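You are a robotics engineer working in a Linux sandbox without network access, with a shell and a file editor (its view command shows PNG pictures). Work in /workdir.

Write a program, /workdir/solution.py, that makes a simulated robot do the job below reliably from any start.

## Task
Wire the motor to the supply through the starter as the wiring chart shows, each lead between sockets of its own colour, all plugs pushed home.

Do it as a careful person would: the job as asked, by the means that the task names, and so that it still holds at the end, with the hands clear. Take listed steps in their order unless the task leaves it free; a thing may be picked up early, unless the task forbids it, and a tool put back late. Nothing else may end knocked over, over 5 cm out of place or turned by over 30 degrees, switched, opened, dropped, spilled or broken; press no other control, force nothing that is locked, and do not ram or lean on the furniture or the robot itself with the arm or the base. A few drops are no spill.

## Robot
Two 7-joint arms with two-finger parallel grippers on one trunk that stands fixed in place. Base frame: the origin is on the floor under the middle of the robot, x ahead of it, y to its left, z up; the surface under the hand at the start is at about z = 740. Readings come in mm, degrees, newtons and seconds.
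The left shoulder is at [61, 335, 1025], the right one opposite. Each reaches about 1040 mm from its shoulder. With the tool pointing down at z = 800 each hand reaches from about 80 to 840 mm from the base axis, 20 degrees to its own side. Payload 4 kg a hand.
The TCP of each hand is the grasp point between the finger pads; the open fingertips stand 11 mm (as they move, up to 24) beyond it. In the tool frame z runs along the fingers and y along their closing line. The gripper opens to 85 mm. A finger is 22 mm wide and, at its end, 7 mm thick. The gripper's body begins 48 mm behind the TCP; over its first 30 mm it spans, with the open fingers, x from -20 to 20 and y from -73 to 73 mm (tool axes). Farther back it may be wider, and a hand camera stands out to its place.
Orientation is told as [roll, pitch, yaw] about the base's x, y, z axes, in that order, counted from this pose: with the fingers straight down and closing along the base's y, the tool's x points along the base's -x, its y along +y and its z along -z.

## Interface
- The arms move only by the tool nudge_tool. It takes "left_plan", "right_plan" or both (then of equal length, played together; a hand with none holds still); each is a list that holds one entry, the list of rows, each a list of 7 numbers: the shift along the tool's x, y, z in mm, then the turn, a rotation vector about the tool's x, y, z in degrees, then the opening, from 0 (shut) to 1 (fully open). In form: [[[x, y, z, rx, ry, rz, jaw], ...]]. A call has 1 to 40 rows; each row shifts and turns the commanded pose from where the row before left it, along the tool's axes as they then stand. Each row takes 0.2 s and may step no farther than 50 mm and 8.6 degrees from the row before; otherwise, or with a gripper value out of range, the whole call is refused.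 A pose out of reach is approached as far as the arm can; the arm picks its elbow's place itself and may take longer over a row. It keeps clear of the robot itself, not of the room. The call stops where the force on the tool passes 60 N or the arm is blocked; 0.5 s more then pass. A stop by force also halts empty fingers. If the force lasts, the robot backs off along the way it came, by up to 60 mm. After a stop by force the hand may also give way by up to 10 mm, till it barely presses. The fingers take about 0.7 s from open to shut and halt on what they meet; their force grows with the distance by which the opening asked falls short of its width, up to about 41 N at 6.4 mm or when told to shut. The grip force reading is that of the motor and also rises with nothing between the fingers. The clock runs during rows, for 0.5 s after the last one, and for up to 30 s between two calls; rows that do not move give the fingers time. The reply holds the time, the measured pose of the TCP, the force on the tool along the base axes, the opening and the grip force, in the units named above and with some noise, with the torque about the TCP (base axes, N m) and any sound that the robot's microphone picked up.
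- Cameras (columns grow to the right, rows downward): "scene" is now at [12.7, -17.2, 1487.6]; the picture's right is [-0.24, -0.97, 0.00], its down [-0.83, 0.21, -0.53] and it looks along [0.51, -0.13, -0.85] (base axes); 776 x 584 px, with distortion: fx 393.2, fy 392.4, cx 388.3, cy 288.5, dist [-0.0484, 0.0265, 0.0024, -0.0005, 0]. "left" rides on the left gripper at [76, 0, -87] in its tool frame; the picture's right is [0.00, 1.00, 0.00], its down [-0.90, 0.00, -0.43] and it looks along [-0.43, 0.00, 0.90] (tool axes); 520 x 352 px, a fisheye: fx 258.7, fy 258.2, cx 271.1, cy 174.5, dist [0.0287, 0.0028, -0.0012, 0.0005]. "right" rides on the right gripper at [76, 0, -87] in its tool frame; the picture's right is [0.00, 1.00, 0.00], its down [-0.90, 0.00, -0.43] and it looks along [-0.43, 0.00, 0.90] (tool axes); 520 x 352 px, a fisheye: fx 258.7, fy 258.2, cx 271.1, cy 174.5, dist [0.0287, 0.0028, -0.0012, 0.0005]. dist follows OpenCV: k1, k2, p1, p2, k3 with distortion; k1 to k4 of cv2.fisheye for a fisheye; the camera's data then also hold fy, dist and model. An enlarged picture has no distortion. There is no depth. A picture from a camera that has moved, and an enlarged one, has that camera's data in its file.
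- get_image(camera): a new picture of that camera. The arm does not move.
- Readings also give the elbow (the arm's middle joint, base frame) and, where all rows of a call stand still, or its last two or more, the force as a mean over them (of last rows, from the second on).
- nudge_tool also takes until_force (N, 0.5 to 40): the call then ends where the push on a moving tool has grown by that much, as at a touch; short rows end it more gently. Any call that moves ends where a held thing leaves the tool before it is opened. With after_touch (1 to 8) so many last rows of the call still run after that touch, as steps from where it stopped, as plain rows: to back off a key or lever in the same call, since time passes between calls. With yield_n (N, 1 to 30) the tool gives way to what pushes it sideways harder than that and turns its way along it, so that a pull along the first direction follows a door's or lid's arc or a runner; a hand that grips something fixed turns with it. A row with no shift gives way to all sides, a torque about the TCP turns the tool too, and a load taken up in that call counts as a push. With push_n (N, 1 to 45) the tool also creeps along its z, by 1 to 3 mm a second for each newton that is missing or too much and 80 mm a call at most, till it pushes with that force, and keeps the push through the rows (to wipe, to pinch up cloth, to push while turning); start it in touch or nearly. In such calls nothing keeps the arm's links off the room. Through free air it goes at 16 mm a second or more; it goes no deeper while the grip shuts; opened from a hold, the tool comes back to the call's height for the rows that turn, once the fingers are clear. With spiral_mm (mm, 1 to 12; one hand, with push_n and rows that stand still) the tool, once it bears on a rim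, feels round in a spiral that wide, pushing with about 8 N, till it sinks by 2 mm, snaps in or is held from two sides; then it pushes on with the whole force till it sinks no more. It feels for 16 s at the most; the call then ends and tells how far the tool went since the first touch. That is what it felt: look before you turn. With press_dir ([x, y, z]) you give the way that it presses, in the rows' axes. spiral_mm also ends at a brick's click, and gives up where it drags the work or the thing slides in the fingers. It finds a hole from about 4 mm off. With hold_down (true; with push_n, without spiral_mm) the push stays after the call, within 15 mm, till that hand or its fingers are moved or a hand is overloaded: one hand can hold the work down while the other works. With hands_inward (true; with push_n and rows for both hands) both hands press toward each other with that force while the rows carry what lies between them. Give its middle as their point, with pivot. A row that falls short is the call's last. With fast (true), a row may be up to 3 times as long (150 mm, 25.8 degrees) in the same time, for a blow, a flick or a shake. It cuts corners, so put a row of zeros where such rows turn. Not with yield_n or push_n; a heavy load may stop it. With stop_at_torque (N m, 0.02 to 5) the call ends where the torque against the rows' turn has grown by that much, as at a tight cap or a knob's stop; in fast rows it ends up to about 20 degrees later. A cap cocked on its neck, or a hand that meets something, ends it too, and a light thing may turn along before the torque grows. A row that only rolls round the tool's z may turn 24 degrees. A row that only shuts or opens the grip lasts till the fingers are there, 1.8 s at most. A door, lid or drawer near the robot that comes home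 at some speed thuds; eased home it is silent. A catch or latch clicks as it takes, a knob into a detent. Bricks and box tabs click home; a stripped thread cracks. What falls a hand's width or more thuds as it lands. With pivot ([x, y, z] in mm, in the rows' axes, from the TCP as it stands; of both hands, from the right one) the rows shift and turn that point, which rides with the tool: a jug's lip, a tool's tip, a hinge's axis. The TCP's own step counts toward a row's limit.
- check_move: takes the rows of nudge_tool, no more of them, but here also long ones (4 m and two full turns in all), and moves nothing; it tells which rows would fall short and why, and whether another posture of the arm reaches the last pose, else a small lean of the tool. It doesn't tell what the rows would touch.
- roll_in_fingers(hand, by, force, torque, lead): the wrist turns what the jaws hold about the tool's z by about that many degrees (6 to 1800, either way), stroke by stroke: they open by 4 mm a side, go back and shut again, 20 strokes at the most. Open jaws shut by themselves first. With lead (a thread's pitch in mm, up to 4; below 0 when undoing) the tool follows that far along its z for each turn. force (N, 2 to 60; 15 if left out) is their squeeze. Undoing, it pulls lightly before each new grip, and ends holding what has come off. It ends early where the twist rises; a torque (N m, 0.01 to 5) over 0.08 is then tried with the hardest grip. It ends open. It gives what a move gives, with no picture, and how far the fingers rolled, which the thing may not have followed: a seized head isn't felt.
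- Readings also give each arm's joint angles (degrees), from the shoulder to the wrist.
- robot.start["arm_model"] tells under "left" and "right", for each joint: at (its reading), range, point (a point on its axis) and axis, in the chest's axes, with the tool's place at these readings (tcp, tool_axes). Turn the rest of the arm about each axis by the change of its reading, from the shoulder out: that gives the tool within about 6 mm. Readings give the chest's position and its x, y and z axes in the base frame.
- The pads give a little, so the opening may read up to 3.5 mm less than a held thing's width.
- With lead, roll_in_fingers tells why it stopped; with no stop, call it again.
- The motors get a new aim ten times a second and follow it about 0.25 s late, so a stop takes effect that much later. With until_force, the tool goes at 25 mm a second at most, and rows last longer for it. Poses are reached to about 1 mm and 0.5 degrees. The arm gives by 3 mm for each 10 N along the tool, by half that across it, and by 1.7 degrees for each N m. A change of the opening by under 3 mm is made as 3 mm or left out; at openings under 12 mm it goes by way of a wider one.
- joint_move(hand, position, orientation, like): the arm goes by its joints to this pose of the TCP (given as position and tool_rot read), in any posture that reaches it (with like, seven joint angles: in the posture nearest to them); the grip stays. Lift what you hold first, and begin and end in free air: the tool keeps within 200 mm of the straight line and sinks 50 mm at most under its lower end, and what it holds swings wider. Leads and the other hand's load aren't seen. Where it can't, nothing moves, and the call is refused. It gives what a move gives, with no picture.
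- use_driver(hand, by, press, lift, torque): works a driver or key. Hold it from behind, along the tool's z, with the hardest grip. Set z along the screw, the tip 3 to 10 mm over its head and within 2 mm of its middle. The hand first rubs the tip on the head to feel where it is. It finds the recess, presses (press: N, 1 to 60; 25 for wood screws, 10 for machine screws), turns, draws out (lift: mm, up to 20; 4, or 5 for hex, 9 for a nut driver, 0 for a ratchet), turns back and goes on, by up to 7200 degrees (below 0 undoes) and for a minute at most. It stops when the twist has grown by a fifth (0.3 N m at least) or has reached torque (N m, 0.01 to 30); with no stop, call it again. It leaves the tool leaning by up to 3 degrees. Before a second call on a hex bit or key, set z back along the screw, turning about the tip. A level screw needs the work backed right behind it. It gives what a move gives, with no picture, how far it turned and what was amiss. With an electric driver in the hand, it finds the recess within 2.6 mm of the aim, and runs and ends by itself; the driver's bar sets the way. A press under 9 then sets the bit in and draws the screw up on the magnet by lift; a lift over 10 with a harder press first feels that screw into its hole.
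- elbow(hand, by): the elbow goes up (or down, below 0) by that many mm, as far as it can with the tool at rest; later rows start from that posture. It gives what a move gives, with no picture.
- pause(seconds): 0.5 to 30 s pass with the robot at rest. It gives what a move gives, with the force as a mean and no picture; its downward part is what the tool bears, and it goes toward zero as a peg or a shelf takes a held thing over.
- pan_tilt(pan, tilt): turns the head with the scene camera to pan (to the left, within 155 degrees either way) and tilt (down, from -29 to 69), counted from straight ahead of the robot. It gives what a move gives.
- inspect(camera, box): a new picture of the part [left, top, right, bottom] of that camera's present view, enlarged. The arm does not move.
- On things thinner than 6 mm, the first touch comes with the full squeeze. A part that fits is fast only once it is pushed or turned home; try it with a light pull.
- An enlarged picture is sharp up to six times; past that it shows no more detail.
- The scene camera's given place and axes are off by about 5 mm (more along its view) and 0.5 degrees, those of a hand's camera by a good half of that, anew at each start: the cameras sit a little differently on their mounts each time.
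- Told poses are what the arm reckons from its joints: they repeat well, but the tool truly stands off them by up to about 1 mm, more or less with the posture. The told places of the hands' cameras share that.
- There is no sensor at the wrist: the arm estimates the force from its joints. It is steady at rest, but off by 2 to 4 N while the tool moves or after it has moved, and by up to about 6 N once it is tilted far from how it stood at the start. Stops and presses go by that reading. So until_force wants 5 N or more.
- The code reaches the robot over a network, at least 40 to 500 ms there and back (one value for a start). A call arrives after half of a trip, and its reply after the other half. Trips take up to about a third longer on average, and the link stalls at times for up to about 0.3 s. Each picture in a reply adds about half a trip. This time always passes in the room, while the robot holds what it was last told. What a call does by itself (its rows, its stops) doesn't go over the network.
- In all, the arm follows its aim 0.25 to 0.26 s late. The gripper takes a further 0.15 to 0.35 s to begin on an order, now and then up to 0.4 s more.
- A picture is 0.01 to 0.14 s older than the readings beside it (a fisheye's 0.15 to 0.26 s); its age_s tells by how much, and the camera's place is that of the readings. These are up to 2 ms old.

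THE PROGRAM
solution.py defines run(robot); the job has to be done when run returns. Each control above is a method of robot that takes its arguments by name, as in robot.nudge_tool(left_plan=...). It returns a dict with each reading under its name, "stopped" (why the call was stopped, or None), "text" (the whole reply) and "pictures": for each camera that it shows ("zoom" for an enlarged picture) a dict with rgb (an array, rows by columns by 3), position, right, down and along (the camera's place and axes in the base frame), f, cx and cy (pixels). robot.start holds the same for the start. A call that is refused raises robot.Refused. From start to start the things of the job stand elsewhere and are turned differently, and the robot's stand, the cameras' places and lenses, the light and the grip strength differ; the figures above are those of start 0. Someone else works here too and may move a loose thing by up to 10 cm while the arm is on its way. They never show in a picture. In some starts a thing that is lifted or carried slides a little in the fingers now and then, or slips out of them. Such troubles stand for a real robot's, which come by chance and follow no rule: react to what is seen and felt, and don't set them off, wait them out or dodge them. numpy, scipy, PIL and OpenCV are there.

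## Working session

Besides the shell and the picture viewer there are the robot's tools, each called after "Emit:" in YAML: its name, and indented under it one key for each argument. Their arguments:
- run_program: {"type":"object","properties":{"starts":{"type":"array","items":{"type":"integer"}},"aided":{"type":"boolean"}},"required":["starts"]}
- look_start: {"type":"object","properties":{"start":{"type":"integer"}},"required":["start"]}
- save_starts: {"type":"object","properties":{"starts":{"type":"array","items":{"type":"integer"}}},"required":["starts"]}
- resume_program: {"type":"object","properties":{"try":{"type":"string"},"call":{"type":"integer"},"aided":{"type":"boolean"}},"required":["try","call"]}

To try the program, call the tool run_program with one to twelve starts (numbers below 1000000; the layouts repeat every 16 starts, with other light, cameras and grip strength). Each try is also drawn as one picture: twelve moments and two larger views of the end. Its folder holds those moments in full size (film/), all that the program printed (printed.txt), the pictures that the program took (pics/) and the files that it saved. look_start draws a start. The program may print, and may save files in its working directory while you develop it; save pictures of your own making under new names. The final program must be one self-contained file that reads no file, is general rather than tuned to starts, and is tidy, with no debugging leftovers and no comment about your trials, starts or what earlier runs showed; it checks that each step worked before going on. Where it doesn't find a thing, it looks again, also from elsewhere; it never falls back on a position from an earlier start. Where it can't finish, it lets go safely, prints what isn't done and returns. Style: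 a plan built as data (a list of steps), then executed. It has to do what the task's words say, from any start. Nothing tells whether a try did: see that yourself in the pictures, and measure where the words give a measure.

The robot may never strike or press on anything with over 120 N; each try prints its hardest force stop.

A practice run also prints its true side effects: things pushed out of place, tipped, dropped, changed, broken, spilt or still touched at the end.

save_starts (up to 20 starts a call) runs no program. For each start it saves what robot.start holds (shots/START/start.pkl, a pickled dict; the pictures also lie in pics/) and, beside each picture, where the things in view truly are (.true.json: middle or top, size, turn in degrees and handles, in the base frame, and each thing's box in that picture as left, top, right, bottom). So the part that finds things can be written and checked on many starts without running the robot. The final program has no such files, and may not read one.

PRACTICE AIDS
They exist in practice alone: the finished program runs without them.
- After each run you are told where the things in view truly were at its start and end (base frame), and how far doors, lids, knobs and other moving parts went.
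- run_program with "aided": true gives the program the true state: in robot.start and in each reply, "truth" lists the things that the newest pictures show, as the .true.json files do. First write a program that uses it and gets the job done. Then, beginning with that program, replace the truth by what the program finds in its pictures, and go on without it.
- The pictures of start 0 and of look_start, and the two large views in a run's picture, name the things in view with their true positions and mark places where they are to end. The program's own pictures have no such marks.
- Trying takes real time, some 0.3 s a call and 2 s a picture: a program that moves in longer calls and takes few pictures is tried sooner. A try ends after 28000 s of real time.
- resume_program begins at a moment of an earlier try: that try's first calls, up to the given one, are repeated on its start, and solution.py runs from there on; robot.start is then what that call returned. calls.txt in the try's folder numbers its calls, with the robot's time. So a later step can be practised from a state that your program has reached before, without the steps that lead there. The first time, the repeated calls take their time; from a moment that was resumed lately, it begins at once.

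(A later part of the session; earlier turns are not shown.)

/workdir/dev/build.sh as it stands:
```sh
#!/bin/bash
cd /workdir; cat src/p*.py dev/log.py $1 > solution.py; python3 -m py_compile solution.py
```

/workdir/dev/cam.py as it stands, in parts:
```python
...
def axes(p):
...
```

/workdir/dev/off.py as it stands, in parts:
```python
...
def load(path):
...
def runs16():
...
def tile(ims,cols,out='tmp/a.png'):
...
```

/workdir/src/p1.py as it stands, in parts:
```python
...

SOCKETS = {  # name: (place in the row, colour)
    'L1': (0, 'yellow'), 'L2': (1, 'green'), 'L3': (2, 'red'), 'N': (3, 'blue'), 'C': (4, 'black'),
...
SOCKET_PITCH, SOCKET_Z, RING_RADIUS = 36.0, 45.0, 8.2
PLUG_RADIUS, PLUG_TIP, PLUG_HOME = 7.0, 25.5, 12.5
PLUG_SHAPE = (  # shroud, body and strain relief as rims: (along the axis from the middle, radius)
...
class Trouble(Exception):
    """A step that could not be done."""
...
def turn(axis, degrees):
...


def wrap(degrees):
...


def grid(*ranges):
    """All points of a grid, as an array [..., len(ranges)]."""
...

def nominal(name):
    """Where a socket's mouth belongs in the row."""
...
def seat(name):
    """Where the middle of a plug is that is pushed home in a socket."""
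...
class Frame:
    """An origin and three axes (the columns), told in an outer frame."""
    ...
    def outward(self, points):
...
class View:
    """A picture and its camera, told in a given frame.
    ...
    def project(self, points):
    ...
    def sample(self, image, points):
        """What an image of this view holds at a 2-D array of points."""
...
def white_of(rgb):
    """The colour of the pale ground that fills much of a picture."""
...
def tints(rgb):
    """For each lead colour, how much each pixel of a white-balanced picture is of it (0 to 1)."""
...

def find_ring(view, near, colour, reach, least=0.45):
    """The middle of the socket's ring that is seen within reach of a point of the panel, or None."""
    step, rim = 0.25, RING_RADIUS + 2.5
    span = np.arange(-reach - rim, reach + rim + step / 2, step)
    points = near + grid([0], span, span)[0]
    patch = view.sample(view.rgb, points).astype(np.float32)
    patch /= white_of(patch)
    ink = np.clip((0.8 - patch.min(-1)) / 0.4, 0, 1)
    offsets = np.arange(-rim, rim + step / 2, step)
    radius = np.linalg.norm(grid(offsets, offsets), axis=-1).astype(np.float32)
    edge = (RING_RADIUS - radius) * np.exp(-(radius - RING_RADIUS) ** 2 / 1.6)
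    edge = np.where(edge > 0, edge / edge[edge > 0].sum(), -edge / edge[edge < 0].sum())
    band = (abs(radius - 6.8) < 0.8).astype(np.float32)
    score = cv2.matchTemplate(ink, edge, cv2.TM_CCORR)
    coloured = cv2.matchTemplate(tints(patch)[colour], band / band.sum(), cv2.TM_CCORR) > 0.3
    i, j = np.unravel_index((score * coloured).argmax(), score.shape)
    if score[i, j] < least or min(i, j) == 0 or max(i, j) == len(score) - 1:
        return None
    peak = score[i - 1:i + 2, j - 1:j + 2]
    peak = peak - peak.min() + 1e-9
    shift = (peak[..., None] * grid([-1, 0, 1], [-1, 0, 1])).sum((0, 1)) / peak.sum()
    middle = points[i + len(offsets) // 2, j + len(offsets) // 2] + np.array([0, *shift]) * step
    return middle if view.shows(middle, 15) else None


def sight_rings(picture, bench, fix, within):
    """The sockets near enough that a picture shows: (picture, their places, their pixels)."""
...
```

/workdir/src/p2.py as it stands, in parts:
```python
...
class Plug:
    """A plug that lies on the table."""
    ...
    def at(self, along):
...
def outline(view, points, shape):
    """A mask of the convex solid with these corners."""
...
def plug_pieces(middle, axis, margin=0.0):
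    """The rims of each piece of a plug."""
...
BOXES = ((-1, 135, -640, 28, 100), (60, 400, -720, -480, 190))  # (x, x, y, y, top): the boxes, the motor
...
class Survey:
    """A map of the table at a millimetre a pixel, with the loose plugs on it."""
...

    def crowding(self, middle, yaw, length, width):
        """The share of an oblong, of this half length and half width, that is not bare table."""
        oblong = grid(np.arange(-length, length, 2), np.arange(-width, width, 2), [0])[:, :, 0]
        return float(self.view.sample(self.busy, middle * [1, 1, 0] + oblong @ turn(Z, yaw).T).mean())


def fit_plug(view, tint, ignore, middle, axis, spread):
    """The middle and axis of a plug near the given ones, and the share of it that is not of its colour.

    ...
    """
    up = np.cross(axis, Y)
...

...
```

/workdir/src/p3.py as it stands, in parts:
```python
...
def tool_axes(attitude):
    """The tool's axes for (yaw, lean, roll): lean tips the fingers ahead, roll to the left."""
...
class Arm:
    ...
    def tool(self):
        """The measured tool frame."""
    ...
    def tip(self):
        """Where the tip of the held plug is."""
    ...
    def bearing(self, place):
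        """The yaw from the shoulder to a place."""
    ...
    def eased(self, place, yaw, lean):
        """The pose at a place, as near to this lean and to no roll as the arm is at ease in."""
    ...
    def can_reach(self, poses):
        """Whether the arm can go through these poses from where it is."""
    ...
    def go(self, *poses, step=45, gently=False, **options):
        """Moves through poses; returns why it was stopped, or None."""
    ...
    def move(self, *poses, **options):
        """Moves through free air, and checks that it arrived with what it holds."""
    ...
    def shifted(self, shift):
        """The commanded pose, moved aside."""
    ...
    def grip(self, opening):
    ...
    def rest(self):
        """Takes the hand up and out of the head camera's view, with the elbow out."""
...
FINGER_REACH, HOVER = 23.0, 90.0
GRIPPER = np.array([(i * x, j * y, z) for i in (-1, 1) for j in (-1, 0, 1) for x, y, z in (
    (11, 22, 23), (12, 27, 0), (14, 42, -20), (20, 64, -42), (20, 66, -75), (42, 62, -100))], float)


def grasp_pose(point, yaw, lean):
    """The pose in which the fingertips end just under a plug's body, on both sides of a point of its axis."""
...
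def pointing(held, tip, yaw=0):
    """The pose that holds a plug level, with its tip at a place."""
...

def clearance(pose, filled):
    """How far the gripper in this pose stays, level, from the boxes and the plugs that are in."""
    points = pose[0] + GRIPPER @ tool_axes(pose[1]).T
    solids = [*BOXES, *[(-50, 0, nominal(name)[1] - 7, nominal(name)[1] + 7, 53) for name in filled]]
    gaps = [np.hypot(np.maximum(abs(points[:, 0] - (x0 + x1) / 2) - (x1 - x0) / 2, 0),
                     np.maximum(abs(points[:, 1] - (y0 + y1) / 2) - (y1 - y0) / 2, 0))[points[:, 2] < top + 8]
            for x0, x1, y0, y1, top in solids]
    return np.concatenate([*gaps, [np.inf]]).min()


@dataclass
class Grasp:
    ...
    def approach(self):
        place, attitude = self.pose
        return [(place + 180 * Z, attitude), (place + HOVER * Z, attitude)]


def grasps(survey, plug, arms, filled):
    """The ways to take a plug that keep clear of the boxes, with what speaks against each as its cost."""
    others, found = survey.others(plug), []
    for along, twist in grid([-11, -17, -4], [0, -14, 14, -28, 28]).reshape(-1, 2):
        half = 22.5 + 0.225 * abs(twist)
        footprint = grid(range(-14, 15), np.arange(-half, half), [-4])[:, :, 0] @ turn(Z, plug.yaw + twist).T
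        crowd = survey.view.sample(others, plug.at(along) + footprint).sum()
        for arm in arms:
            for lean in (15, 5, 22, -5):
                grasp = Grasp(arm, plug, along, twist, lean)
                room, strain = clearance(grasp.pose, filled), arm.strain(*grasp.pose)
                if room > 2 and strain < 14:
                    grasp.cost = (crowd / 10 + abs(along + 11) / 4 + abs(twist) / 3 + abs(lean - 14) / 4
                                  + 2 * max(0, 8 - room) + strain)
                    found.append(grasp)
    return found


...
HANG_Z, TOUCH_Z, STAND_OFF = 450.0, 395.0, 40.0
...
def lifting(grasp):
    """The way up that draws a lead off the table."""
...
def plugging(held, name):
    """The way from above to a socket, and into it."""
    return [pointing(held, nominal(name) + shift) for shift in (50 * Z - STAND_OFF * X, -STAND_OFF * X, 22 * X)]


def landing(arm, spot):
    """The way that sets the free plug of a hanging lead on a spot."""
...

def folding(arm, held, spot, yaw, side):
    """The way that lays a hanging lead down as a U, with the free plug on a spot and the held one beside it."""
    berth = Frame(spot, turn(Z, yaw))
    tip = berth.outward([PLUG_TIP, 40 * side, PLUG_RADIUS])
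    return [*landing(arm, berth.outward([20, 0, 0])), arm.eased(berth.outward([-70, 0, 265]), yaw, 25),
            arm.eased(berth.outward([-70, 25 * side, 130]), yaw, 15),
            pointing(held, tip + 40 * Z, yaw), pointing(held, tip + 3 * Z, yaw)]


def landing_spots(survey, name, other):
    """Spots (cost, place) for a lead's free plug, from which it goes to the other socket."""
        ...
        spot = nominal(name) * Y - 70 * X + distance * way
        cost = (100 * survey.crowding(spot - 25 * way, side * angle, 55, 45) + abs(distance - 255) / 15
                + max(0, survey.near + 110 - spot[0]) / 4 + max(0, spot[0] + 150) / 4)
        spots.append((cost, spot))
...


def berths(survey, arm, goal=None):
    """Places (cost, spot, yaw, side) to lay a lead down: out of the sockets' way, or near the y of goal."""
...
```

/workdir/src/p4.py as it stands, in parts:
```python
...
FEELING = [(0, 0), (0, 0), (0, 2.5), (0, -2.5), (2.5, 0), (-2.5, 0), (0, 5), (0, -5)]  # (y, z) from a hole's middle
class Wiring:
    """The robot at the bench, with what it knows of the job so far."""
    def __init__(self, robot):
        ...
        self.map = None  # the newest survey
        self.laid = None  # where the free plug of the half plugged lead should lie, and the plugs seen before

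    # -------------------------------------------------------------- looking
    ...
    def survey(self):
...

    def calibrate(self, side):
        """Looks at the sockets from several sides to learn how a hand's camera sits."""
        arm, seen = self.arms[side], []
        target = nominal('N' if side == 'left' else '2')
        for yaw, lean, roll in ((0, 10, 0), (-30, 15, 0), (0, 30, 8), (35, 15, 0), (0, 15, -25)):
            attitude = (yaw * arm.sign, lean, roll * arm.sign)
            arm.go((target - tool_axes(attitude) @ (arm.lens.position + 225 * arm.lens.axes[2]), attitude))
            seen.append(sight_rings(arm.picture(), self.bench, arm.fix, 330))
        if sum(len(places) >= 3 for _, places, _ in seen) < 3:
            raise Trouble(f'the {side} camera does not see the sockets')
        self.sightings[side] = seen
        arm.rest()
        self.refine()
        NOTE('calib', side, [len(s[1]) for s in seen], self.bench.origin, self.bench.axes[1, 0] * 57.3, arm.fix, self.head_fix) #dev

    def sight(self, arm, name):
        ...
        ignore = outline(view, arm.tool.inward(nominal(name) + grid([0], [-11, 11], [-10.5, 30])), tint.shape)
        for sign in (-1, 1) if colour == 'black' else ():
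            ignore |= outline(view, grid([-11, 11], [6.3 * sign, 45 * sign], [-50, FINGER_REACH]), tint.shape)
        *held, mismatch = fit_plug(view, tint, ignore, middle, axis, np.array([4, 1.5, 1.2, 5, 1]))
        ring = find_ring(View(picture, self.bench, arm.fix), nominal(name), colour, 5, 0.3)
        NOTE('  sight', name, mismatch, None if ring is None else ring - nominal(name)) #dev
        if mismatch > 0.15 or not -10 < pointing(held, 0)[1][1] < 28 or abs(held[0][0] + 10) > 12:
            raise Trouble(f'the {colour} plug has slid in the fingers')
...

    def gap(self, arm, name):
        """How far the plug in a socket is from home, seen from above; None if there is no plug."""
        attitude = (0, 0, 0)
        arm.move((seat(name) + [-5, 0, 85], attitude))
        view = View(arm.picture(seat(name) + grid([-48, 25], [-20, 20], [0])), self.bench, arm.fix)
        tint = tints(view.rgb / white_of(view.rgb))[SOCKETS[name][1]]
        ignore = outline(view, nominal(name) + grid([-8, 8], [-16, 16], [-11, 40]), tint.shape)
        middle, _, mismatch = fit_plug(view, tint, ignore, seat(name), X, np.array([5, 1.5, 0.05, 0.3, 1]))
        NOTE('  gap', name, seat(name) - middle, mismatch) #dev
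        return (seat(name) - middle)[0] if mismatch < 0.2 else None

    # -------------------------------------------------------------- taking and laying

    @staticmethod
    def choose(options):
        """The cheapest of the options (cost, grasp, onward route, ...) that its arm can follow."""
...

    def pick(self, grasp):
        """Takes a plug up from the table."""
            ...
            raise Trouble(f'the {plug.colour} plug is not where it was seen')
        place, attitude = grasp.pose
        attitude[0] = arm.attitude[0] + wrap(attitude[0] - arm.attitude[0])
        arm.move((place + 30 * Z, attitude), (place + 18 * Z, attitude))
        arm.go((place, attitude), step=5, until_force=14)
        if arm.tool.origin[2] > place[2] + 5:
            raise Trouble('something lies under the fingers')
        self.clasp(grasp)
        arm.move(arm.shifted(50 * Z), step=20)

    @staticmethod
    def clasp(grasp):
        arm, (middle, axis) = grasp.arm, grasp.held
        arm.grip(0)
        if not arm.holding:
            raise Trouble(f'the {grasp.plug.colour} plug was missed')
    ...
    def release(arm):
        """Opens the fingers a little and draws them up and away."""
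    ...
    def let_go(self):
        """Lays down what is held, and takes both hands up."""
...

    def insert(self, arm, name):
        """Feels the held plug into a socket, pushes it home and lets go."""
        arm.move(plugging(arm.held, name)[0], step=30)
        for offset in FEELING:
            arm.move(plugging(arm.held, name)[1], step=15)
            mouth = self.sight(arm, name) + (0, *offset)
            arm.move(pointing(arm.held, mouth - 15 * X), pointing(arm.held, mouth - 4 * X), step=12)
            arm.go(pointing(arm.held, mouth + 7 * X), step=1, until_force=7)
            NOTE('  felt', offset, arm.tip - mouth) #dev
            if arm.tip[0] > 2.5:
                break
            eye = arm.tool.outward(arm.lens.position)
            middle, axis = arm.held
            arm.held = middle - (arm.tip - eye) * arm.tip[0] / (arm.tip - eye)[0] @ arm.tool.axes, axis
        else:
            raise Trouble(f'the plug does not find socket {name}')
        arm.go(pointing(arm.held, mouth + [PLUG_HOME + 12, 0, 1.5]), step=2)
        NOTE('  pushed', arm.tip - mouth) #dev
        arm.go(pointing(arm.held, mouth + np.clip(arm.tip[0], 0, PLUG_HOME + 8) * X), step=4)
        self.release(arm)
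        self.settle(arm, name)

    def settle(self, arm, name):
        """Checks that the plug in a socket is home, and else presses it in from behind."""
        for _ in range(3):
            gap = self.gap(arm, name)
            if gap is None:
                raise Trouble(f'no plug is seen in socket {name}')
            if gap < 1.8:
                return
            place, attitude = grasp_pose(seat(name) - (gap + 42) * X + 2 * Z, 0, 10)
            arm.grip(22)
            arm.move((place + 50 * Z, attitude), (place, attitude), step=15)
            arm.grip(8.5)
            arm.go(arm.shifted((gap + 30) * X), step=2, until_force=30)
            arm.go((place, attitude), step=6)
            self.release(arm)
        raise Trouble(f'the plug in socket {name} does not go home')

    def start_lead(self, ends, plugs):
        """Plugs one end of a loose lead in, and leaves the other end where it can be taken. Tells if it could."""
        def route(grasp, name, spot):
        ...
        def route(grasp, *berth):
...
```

View /workdir/tmp/a.png

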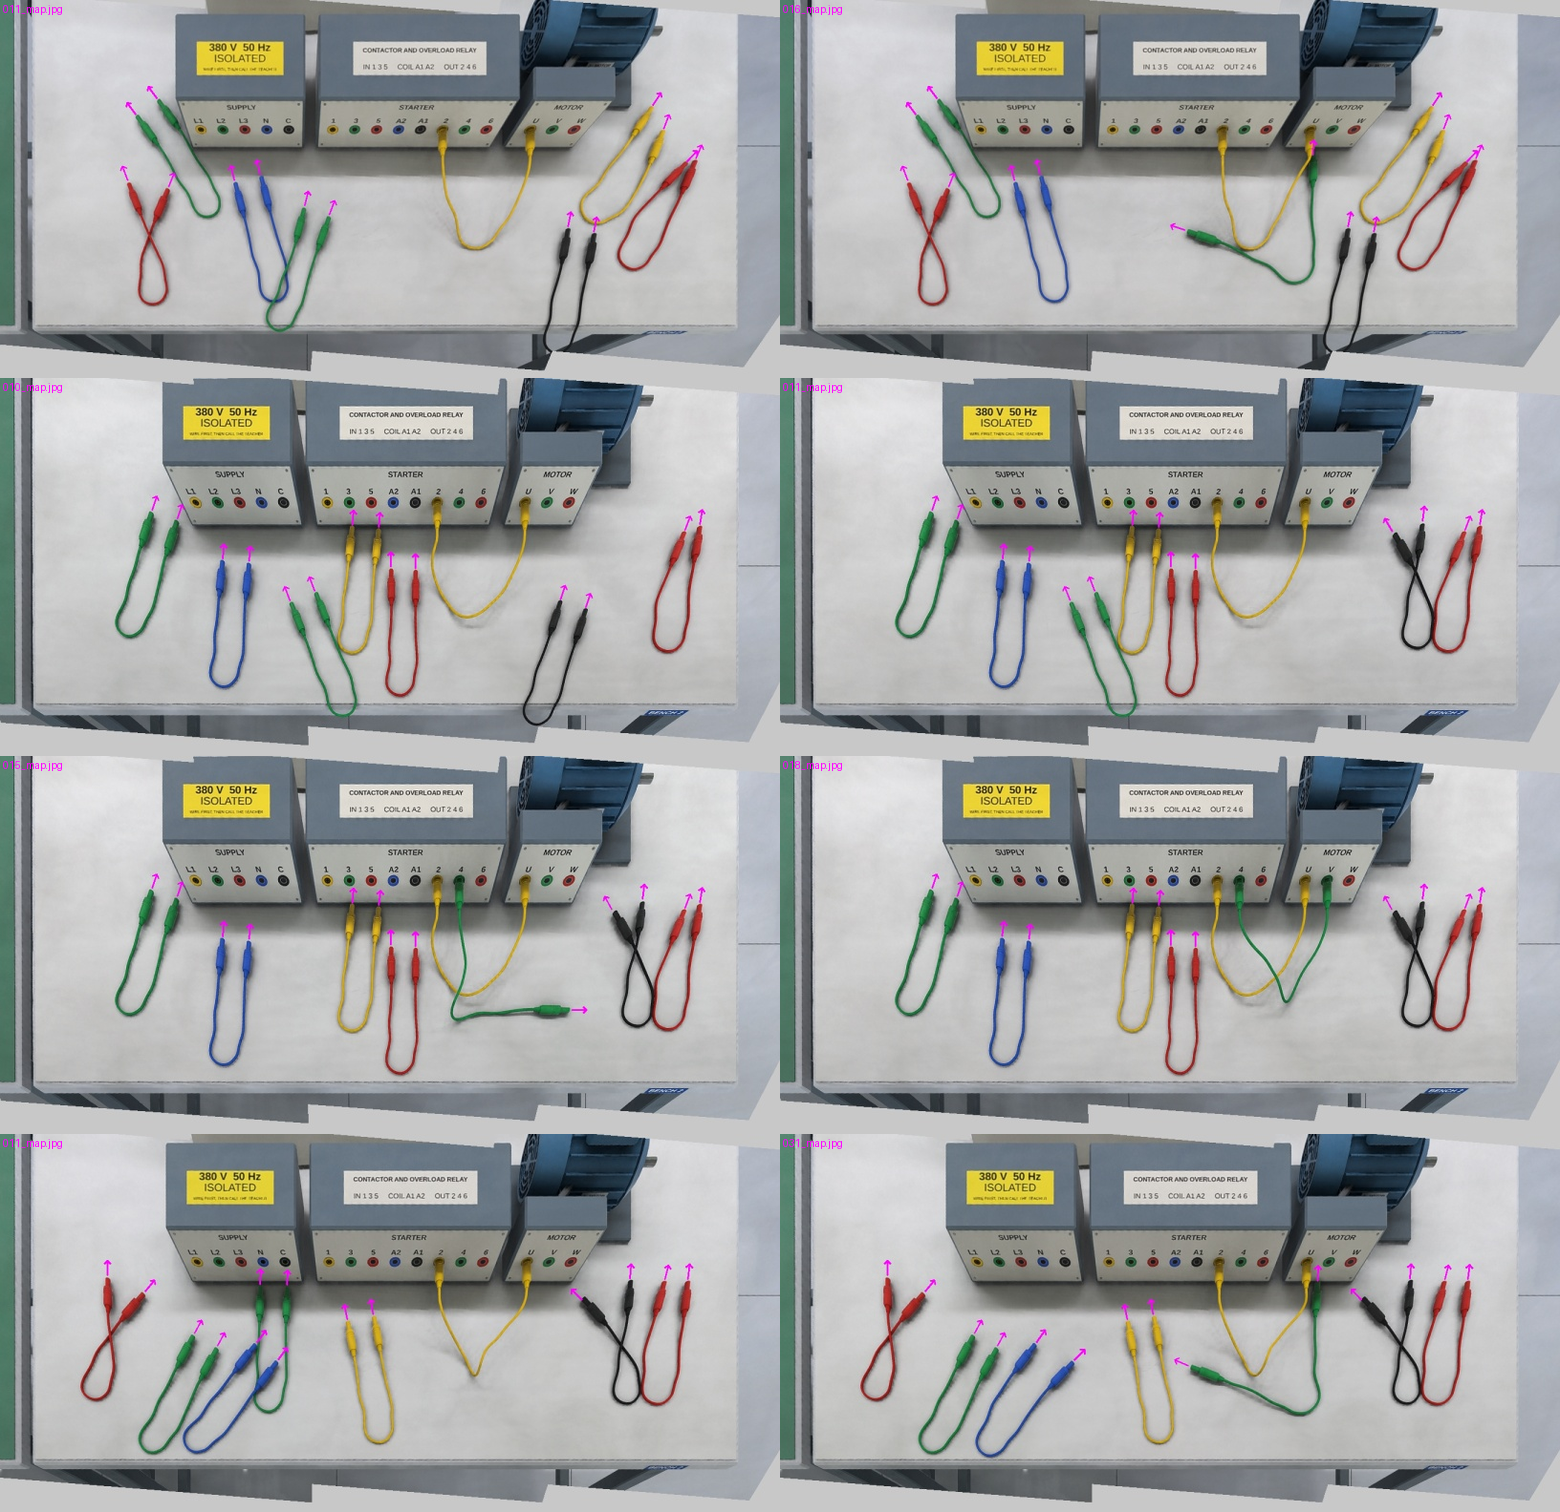

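```bash
cd /workdir && python3 - <<'EOF'
def sub(f,a,b,cnt=1):
    p=open(f).read(); assert a in p,(f,a); open(f,'w').write(p.replace(a,b))
sub('src/p1.py','7.0, 25.5, 12.5','7.0, 25.5, 16.5')
sub('src/p1.py','def find_ring(view, near, colour, reach, least=0.45):','def find_ring(view, near, colour, reach):')
sub('src/p1.py','score[i, j] < least or','score[i, j] < 0.28 or')
sub('src/p1.py','''SOCKETS = {''','''CHART = [('2', 'U'), ('4', 'V'), ('6', 'W'), ('L1', '1'), ('L3', '5'), ('N', 'A2'), ('L2', '3'), ('C', 'A1')]
SOCKETS = {''')
p=open('src/p2.py').read()
i=p.index('def fit_plug')
p=p[:i]+'''def fit_plug(view, tint, ignore, middle, axis, pitch_spread):
    """The middle and axis of a plug near the given ones, and the share of it that is not of its colour.

    The plug may have slid along its axis or tipped, but not left it: one view cannot tell that apart.
    """
    up = np.cross(axis, Y)
    valid = np.float32(~ignore)
    gain = valid * (1 - 2 * tint)
    spread = np.array([4, 1.5, pitch_spread, 1, 0.2])  # along, across, pitch, yaw, blur of the outline
    DUMP(view, tint, ignore, middle, axis, pitch_spread) #dev

    def placed(x):
        along, across, pitch, yaw, margin = np.clip(x, -4, 4) * spread
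        return middle + along * axis + across * Y, turn(up, yaw) @ turn(Y, pitch) @ axis, margin

    def drawn(x):
        image = np.zeros(tint.shape, np.uint8)
        for piece in plug_pieces(*placed(x)):
            hull = cv2.convexHull(np.round(view.project(piece) * 16).astype(np.int32))
            cv2.fillConvexPoly(image, hull, 255, cv2.LINE_AA, shift=4)
        return np.float32(image) / 255

    def misfit(x):
        return float((drawn(x) * gain).sum()) + 25 * np.log1p(x ** 2).sum()

    x = min(grid(np.arange(-3, 2.1, 0.5), [0], range(-4, 5), [0], [0]).reshape(-1, 5), key=misfit)
    for size in (0.5, 0.2):
        x = minimize(misfit, x, method='Nelder-Mead', options={
            'initial_simplex': np.r_[[x], x + size * np.eye(5)], 'xatol': 0.01, 'fatol': 0.5, 'maxfev': 400}).x
    image = drawn(x) * valid
    NOTE('  fit', x * spread) #dev
    DRAWN(view.rgb, image, ignore) #dev
    return *placed(x)[:2], float(1 - (image * tint).sum() / max(image.sum(), 1))
'''
p=p.replace('''    def crowding(self''','''    def joined(self, plug, name):
        """Whether a cable of a plug's colour is seen to run from it to a socket."""
        own = np.uint8(self.tints[plug.colour] > 0.35)
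        crossings = self.taken & cv2.dilate(own, np.ones((21, 21)))
        labels = cv2.connectedComponents(cv2.dilate(own | crossings, np.ones((5, 5))))[1]
        here, there = self.view.sample(np.float32(labels), [[plug.middle, seat(name) - 40 * X]])[0]
        return here == there

    def crowding(self''')
open('src/p2.py','w').write(p)

sub('src/p3.py','''GRIPPER = np.array([(i * x, j * y, z) for i in (-1, 1) for j in (-1, 0, 1) for x, y, z in (
    (11, 22, 23), (12, 27, 0), (14, 42, -20), (20, 64, -42), (20, 66, -75), (42, 62, -100))], float)
''','''GRIPPER = (  # sections along the tool: (z, half its x, half its y when shut, what a mm of opening adds to that)
    (23, 11, 9, 0.5), (10, 11, 11, 0.5), (0, 12, 15, 0.5), (-10, 13, 23, 0.45), (-20, 14, 32, 0.4),
    (-42, 20, 60, 0.15), (-60, 20, 62, 0.15), (-75, 20, 63, 0.1), (-100, 42, 62, 0))
''')
sub('src/p3.py','''def clearance(pose, filled):
    """How far the gripper in this pose stays, level, from the boxes and the plugs that are in."""
    points = pose[0] + GRIPPER @ tool_axes(pose[1]).T
    solids = [*BOXES, *[(-50, 0, nominal(name)[1] - 7, nominal(name)[1] + 7, 53) for name in filled]]
    gaps = [np.hypot(np.maximum(abs(points[:, 0] - (x0 + x1) / 2) - (x1 - x0) / 2, 0),
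                     np.maximum(abs(points[:, 1] - (y0 + y1) / 2) - (y1 - y0) / 2, 0))[points[:, 2] < top + 8]
            for x0, x1, y0, y1, top in solids]
    return np.concatenate([*gaps, [np.inf]]).min()


''','')
sub('src/p3.py','''        return [(place + 180 * Z, attitude), (place + HOVER * Z, attitude)]
''','''        return [(place + 180 * Z, attitude), (place + HOVER * Z, attitude)]

    @property
    def kind(self):
        return self.arm.side, self.along, self.twist, self.lean

    def room(self, filled):
        """How far the gripper stays, level, from the boxes and the plugs that are in."""
        place, attitude = self.pose
        hull = [grid([-x, 0, x], np.linspace(-1, 1, 11) * (y + more * self.opening), [z]) for z, x, y, more in GRIPPER]
        points = place + np.reshape(hull, (-1, 3)) @ tool_axes(attitude).T
        solids = [*BOXES, *[(-58, 0, nominal(name)[1] - 7, nominal(name)[1] + 7, 53) for name in filled]]
        gaps = [np.hypot(np.maximum(abs(points[:, 0] - (x0 + x1) / 2) - (x1 - x0) / 2, 0),
                         np.maximum(abs(points[:, 1] - (y0 + y1) / 2) - (y1 - y0) / 2, 0))[points[:, 2] < top + 8]
                for x0, x1, y0, y1, top in solids]
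        return np.concatenate(gaps).min()
''')
sub('src/p3.py','def grasps(survey, plug, arms, filled):','def grasps(survey, plug, arms):')
sub('src/p3.py','clearance(grasp.pose, filled)','grasp.room(survey.filled)')
sub('src/p3.py','-STAND_OFF * X, 22 * X)','-STAND_OFF * X, 26 * X)')
sub('src/p3.py','PLUG_TIP, 40 * side','PLUG_TIP, 45 * side')
sub('src/p3.py','''def landing_spots(survey, name, other):''','''def landing_spots(survey, arms, name, other):''')
sub('src/p3.py','''        cost = (100 * survey.crowding(spot - 25 * way, side * angle, 55, 45) + abs(distance - 255) / 15
''','''        lying = Plug('', spot - 25 * way + PLUG_RADIUS * Z, side * (angle - 20), 1)
        strain = min(g.arm.strain(*g.pose) + g.arm.strain(*plugging(g.held, other)[2])
                     for g in (Grasp(arm, lying) for arm in arms))
        cost = (100 * survey.crowding(lying.middle, side * angle, 55, 45) + abs(distance - 255) / 15 + strain
''')

p=open('src/p4.py').read()
def rep(a,b,start=None):
    global p
    i=p.index(a); j=p.index(b,i)
    p=p[:i]+start+p[j:]
p=p.replace('''        self.laid = None  # where the free plug of the half plugged lead should lie, and the plugs seen before
''','''        self.laid = {}  # socket: where the other plug of its lead was set down, and the plugs that lay about before
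        self.tried = []  # the grasps begun so far
''')
rep('    def calibrate(','        self.sightings[side] = seen','''    def calibrate(self, side):
        """Looks at the sockets from several sides to learn how a hand's camera sits."""
        arm, seen = self.arms[side], []
        for name, distance in (('N', 225), ('L2', 200)) if side == 'left' else (('2', 225), ('6', 200)):
            for yaw, lean, roll in ((0, 10, 0), (-30, 15, 0), (0, 30, 8), (35, 15, 0), (0, 15, -25)):
                attitude = (yaw * arm.sign, lean, roll * arm.sign)
                sight = tool_axes(attitude) @ (arm.lens.position + distance * arm.lens.axes[2])
                arm.go((nominal(name) - sight, attitude))
                seen.append(sight_rings(arm.picture(), self.bench, arm.fix, 330))
            if sum(len(places) >= 3 for _, places, _ in seen) >= 4:
                break
        else:
            raise Trouble(f'the {side} camera does not see the sockets')
''')
p=p.replace('''        for sign in (-1, 1) if colour == 'black' else ():
            ignore |= outline(view, grid([-11, 11], [6.3 * sign, 45 * sign], [-50, FINGER_REACH]), tint.shape)
        *held, mismatch = fit_plug(view, tint, ignore, middle, axis, np.array([4, 1.5, 1.2, 5, 1]))
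        ring = find_ring(View(picture, self.bench, arm.fix), nominal(name), colour, 5, 0.3)
''','''        for sign in (-1, 1):
            ignore |= outline(view, grid([-11, 11], [5.8 * sign, 45 * sign], [-50, FINGER_REACH]), tint.shape)
        *held, mismatch = fit_plug(view, tint, ignore, middle, axis, 5)
        ring = find_ring(View(picture, self.bench, arm.fix), nominal(name), colour, 5)
''')
p=p.replace('''        if mismatch > 0.15 or not -10 < pointing(held, 0)[1][1] < 28 or abs(held[0][0] + 10) > 12:''','''        if mismatch > 0.25 or not -10 < pointing(held, 0)[1][1] < 28 or not -22 < held[0][0] < -1:''')
rep('    def gap(','    # -------------------------------------------------------------- taking','''    def gap(self, arm, name):
        """How far the plug in a socket is from home, seen from above; None if there is no plug."""
        arm.move((seat(name) + [-20, 0, 80], (0, 10, 0)))
        view = View(arm.picture(seat(name) + grid([-55, 20], [-20, 20], [0])), self.bench, arm.fix)
        tint = tints(view.rgb / white_of(view.rgb))[SOCKETS[name][1]]
        ignore = outline(view, nominal(name) + grid([-3, 8], [-16, 16], [-11, 40]), tint.shape)
        middle, _, mismatch = fit_plug(view, tint, ignore, seat(name), X, 0.3)
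        gap = (seat(name) - middle)[0]
        NOTE('  gap', name, seat(name) - middle, mismatch) #dev
        return gap if mismatch < 0.25 and -4 < gap < 15 else None

''')
rep('    @staticmethod\n    def choose(','    def pick(','''    def choose(self, options):
        """The cheapest of the options (cost, grasp, onward route, its arguments) that its arm can follow."""
        def weight(option):
            cost, grasp = option[:2]
            failed = [g for g in self.tried if np.linalg.norm(g.plug.middle - grasp.plug.middle) < 14]
            return cost + sum(30 if g.kind == grasp.kind else 8 for g in failed)

        checked = set()
        for cost, grasp, route, *rest in sorted(options, key=weight):
            kind = (grasp.arm.side, id(grasp.plug), grasp.lean, np.sign(grasp.twist), str(rest))
            if kind not in checked and len(checked) < 40:
                checked.add(kind)
                if grasp.arm.can_reach([*grasp.approach, grasp.pose, *route(grasp, *rest)]):
                    NOTE('chosen', cost, rest) #dev
                    self.tried.append(grasp)
                    return grasp, *rest
        return None

''')
p=p.replace('''        place, attitude = grasp.pose
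        attitude[0] = arm.attitude[0] + wrap(attitude[0] - arm.attitude[0])
        arm.move((place + 30 * Z, attitude), (place + 18 * Z, attitude))
        arm.go((place, attitude), step=5, until_force=14)
        if arm.tool.origin[2] > place[2] + 5:
            raise Trouble('something lies under the fingers')
        self.clasp(grasp)
        arm.move(arm.shifted(50 * Z), step=20)

    @staticmethod
    def clasp(grasp):
        arm, (middle, axis) = grasp.arm, grasp.held
        arm.grip(0)
''','''        if grasp.room(self.map.filled) < 0.5:
            raise Trouble(f'there is no room for the fingers at the {plug.colour} plug')
        self.clasp(grasp)
        arm.move(arm.shifted(50 * Z), step=20)

    @staticmethod
    def clasp(grasp):
        """Brings the open fingers down on both sides of a plug and shuts them."""
        arm, (place, attitude), (middle, axis) = grasp.arm, grasp.pose, grasp.held
        attitude[0] = arm.attitude[0] + wrap(attitude[0] - arm.attitude[0])
        arm.move((place + 55 * Z, attitude))
        arm.go((place, attitude), step=5, until_force=14)
        if arm.tool.origin[2] > place[2] + 5:
            raise Trouble('something is in the way of the fingers')
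        arm.grip(0)
''')
i=p.index('    def insert(')
p=p[:i]+'''    def insert(self, arm, name):
        """Feels the held plug into a socket, pushes it home and lets go."""
        arm.move(plugging(arm.held, name)[0], step=30)
        entered = 0
        for offset in FEELING:
            arm.move(plugging(arm.held, name)[1], step=10)
            mouth = self.sight(arm, name) + (0, *offset)
            arm.move(pointing(arm.held, mouth - 15 * X), pointing(arm.held, mouth - 4 * X), step=12)
            arm.go(pointing(arm.held, mouth + 7 * X), step=1, until_force=7)
            touch = arm.tip
            NOTE('  felt', offset, arm.tip - mouth) #dev
            if touch[0] > 2.5:
                arm.go(pointing(arm.held, mouth + [PLUG_HOME + 11, 0, 1.5]), step=2)
                NOTE('  pushed', arm.tip - mouth) #dev
                deep = arm.tip[0] > touch[0] + 5
                entered += deep
                if 'snap' in arm.reply['text'] or entered == 2:
                    arm.go(pointing(arm.held, mouth + arm.tip[0] * X), step=4)
                    self.release(arm)
                    return self.settle(arm, name)
                if deep:
                    continue
            # The tip met the panel: that tells how far along the line of sight it is.
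            ray, (middle, axis) = arm.tip - arm.tool.outward(arm.lens.position), arm.held
            arm.held = middle - ray * touch[0] / ray[0] @ arm.tool.axes, axis
        raise Trouble(f'the plug does not find socket {name}')

    def settle(self, arm, name):
        """Checks that the plug in a socket is home, and else presses it in from behind."""
        for _ in range(3):
            gap = self.gap(arm, name)
            if gap is None:
                raise Trouble(f'no plug is seen in socket {name}')
            if gap < 2:
                return
            place, attitude = grasp_pose(seat(name) - (gap + 42) * X + 2 * Z, 0, 10)
            arm.grip(22)
            arm.move((place + 50 * Z, attitude), (place, attitude), step=15)
            arm.grip(8.5)
            arm.go(arm.shifted((gap + 32) * X), step=2, until_force=35)
            arm.go((place, attitude), step=6)
            self.release(arm)
        raise Trouble(f'the plug in socket {name} does not go home')

    def plug_hanging(self, grasp, name, spot):
        """Lifts a lead by its held plug, sets the free plug on a spot and puts the held one in a socket."""
        self.laid[name] = spot, self.map.plugs
        for pose in (*lifting(grasp), *landing(grasp.arm, spot)):
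            grasp.arm.move(pose, gently=True)
        self.insert(grasp.arm, name)

    def start_lead(self, ends, plugs):
        """Plugs in one end of the lead of one of these plugs, at best of one that lies before its sockets."""
        options, middle = [], sum(nominal(name)[1] for name in ends) / 2
        ways = [grasp for plug in plugs for grasp in grasps(self.map, plug, self.arms.values())]
        for name, other in (ends, ends[::-1]):
            spots = landing_spots(self.map, self.arms.values(), name, other)[:2]
            for grasp in ways:
                strain = grasp.arm.strain(*plugging(grasp.held, name)[2])
                options += [(grasp.cost + cost + strain + abs(grasp.plug.middle[1] - middle) / 15,
                             grasp, first_end, name, spot) for cost, spot in spots if strain < 12]
        choice = self.choose(options)
        if choice:
            self.pick(choice[0])
            self.plug_hanging(*choice)
        return bool(choice)

    def finish_lead(self, name, other):
        """Plugs in the free end of the lead that is in the other socket."""
        spot, before = self.laid.get(other, (nominal(other), []))

        def doubt(plug):
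            unmoved = any(np.linalg.norm(plug.middle - old.middle) < 8 for old in before)
            NOTE('  doubt', plug.middle, np.linalg.norm(plug.middle - spot), unmoved, self.map.joined(plug, other)) #dev
            return np.linalg.norm(plug.middle - spot) + 200 * unmoved + 200 * (not self.map.joined(plug, other))

        plugs = sorted((p for p in self.map.plugs if p.colour == SOCKETS[name][1] and doubt(p) < 400
                        and np.linalg.norm(p.at(-PLUG_TIP) - seat(other)) < 400), key=doubt)
        ways = grasps(self.map, plugs[0], self.arms.values()) if plugs else []
        choice = self.choose([(g.cost + g.arm.strain(*plugging(g.held, name)[2]), g, second_end, name) for g in ways])
        if choice:
            self.pick(choice[0])
            self.insert(choice[0].arm, name)
        return bool(choice)

    def restart_lead(self, name, other):
        """Draws the plug out of a socket again, to set down its lead's free end anew."""
        plug = Plug(SOCKETS[name][1], seat(name), 0, 1)
        spots = landing_spots(self.map, self.arms.values(), name, other)[:6]
        last = self.laid.get(name, [plug.middle])[0]
        choice = self.choose([(cost + 3 * g.arm.strain(*g.pose) - np.linalg.norm(spot - last) / 8, g, first_end, name, spot)
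                              for g in (Grasp(arm, plug, -14) for arm in self.arms.values()) for cost, spot in spots])
        if not choice:
            raise Trouble(f'the plug in socket {name} is out of reach')
        arm = choice[0].arm
        arm.grip(24)
        arm.move(*choice[0].approach)
        self.clasp(choice[0])
        arm.move(arm.shifted(-STAND_OFF * X), step=4)
        self.plug_hanging(*choice)

    def park(self, plugs, goal=None):
        """Lays the lead of one of these plugs down elsewhere."""
        options = []
        for arm in self.arms.values() if plugs else ():
            places = berths(self.map, arm, goal)[:12:3]
            options += [(grasp.cost + cost + abs(plug.middle[1] - berth[0][1]) / 50, grasp, parking, *berth)
                        for plug in plugs for grasp in grasps(self.map, plug, [arm]) for cost, *berth in places]
        choice = self.choose(options)
        if choice:
            arm = choice[0].arm
            self.pick(choice[0])
            *high, middle, low, over, down = parking(*choice)
            for pose in high:
                arm.move(pose, gently=True)
            arm.move(middle, low, over, step=25)
            arm.go(down, step=5, until_force=10)
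            self.release(arm)
        return bool(choice)

    # -------------------------------------------------------------- the steps of the plan

    def connect(self, *ends):
        """Joins two sockets with a lead, after taking away the leads that it would cover."""
        colour = SOCKETS[ends[0]][1]
        left, right = (nominal(name)[1] for name in ends)
        for attempt in range(14):
            filled, empty = [n for n in ends if n in self.map.filled], [n for n in ends if n not in self.map.filled]
            NOTE('CONNECT', ends, empty) #dev
            if not empty:
                return
            wanted = [p for p in self.map.plugs if p.colour == colour]
            covered = [p for p in self.map.plugs if p.colour != colour and attempt < 7
                       and right - 30 < p.middle[1] < left + 30 and p.middle[0] < 0]
            try:
                if filled:
                    if not self.finish_lead(*empty, *filled):
                        self.restart_lead(*filled, *empty)
                elif not (self.park(covered) or self.start_lead(ends, wanted) or self.park(wanted, (left + right) / 2)):
                    raise Trouble(f'no {colour} lead is seen that can be taken')
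            except Trouble as trouble:
                print(f'{ends[0]} to {ends[1]}: {trouble}; looking again')
                NOTE('TROUBLE', trouble) #dev
                self.let_go()
            self.survey()
        if not self.map.filled.issuperset(ends):
            raise Trouble(f'{ends[0]} and {ends[1]} could not be joined')

    def check(self, name):
        """Makes sure that the plug in a socket is still home."""
        arm = min(self.arms.values(), key=lambda a: a.strain(seat(name) + 60 * Z, (0, 10, 0)) + abs(a.bearing(seat(name))) / 20)
        for other in self.arms.values():
            if other is not arm:
                other.rest()
        self.settle(arm, name)
'''
open('src/p4.py','w').write(p)
sub('src/p3.py','''def folding(arm, held, spot, yaw, side):
    """The way that lays a hanging lead down as a U, with the free plug on a spot and the held one beside it."""
    berth = Frame(spot, turn(Z, yaw))
''','''def first_end(grasp, name, spot):
    """The way from a grasp to a socket that leaves the lead's free plug on a spot."""
    return [*lifting(grasp), *landing(grasp.arm, spot), *plugging(grasp.held, name)]


def second_end(grasp, name):
    """The low way from a grasp to a socket."""
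    return [grasp.approach[1], *plugging(grasp.held, name)]


def parking(grasp, spot, yaw, side):
    """The way that lays a lead down as a U, with the free plug on a spot and the held one beside it."""
    arm, held, berth = grasp.arm, grasp.held, Frame(spot, turn(Z, yaw))
''')
sub('src/p3.py','''    return [*landing(arm, berth.outward([20, 0, 0])), arm.eased(berth.outward([-70, 0, 265]), yaw, 25),
            arm.eased(berth.outward([-70, 25 * side, 130]), yaw, 15),
''','''    return [*lifting(grasp), *landing(arm, berth.outward([20, 0, 0])),
            arm.eased(berth.outward([-70, 0, 265]), yaw, 25), arm.eased(berth.outward([-70, 25 * side, 130]), yaw, 15),
''')
EOF
cat >> dev/log.py <<'EOF'
def DUMP(view, *rest):
    _pickle.dump((view.__dict__, np.float16(rest[0]), *rest[1:]), open('fit%03d.pkl' % (_n[0] + 1), 'wb'))
EOF
cat > src/p5.py <<'EOF'


PLAN = [
    ('find_sockets',), ('calibrate', 'left'), ('calibrate', 'right'), ('survey',),
    *[('connect', *ends) for ends in CHART],
    *[('check', name) for name in SOCKETS],
    ('survey',),
]


def run(robot):
    wiring = Wiring(robot)
    for step, *arguments in PLAN:
        try:
            getattr(wiring, step)(*arguments)
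        except (Trouble, robot.Refused) as trouble:
            print(f'Not done: {step} {" ".join(arguments)}: {trouble}')
            NOTE('NOT DONE', step, arguments, trouble) #dev
            wiring.let_go()
            if wiring.map is None:
                return
    wiring.rest()
    empty = [name for name in SOCKETS if name not in wiring.map.filled]
    print(f'No plug is in: {", ".join(empty)}' if empty else 'All eight leads are plugged in.')
EOF
echo > dev/e0.py; dev/build.sh dev/e0.py; python3 -m pyflakes solution.py 2>/dev/null | head; wc -l solution.py
cat > tmp/t6.py <<'EOF'
exec(open('dev/off.py').read())
ims=[]
NOTE=print
DUMP=lambda *a:0
def DRAWN(rgb,image,ignore):
    im = rgb.copy(); im[ignore] = im[ignore] * .6 + 60
    cs, _ = cv2.findContours(np.uint8(image > .5), cv2.RETR_LIST, cv2.CHAIN_APPROX_NONE)
    cv2.drawContours(im, cs, -1, (255, 0, 255), 1); ims.append(im[40:480,170:350])
for f in sorted(glob.glob('runs/016_start*/held*.pkl'))[:8]:
    picture,to,ta,bo,ba,fix,held,colour=pickle.load(open(f,'rb'))
    bench=Frame(bo,ba)
    view=View(picture,Frame(bench.outward(to),ba@ta),fix)
    tint = tints(view.rgb / white_of(view.rgb))[colour]
    ignore = np.zeros(tint.shape, bool)
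    for sign in (-1, 1):
        ignore |= outline(view, grid([-11, 11], [5.8 * sign, 45 * sign], [-50, 23]), tint.shape)
    t=time.time(); m,a,mm=fit_plug(view,tint,ignore,*held,5); print(round(mm,3),'tip',(m+25.5*a)-(held[0]+25.5*held[1]),round(time.time()-t,1))
tile(ims,8)
B=pickle.load(open('tmp/benches2.pkl','rb')); d=runs16()[0]
P=[load(f) for f in sorted(glob.glob(d+'/pics/*.png'))[3:]]
sv=Survey([View(p,Frame(*B[0][:2]),B[0][2]) for p in P[1:]]); print(sv.joined(sv.plugs[0],'2'))
EOF
python3 tmp/t6.py
```

```text
1172 solution.py
  fit [-1.3 -0.2 -1.7 -0.  -0.1]
0.021 tip [ 1.1 -0.3 -1. ] 0.1
  fit [-1.9 -0.1 -1.8  0.2 -0.1]
0.016 tip [ 1.8 -0.  -1. ] 0.1
  fit [-0.9  0.  -1.3 -0.1 -0. ]
0.013 tip [ 0.8 -0.  -0.8] 0.1
  fit [-1.8 -0.2 -2.1 -0.1 -0.1]
0.016 tip [ 1.5 -0.2 -1.4] 0.1
  fit [-2.1  0.1 -1.7 -0.3 -0.1]
0.018 tip [ 1.8 -0.1 -1.2] 0.1
  fit [  9.8   1.7 -65.5   3.3   0.9]
0.068 tip [-10.2   3.1  -6.3] 0.1
  fit [-0.9  0.1 -1.2 -0.1 -0. ]
0.019 tip [ 0.6  0.  -0.9] 0.1
  fit [-2.2  0.4 -2.2 -0.1 -0.2]
0.046 tip [ 1.9  0.3 -1.5] 0.1
False
```

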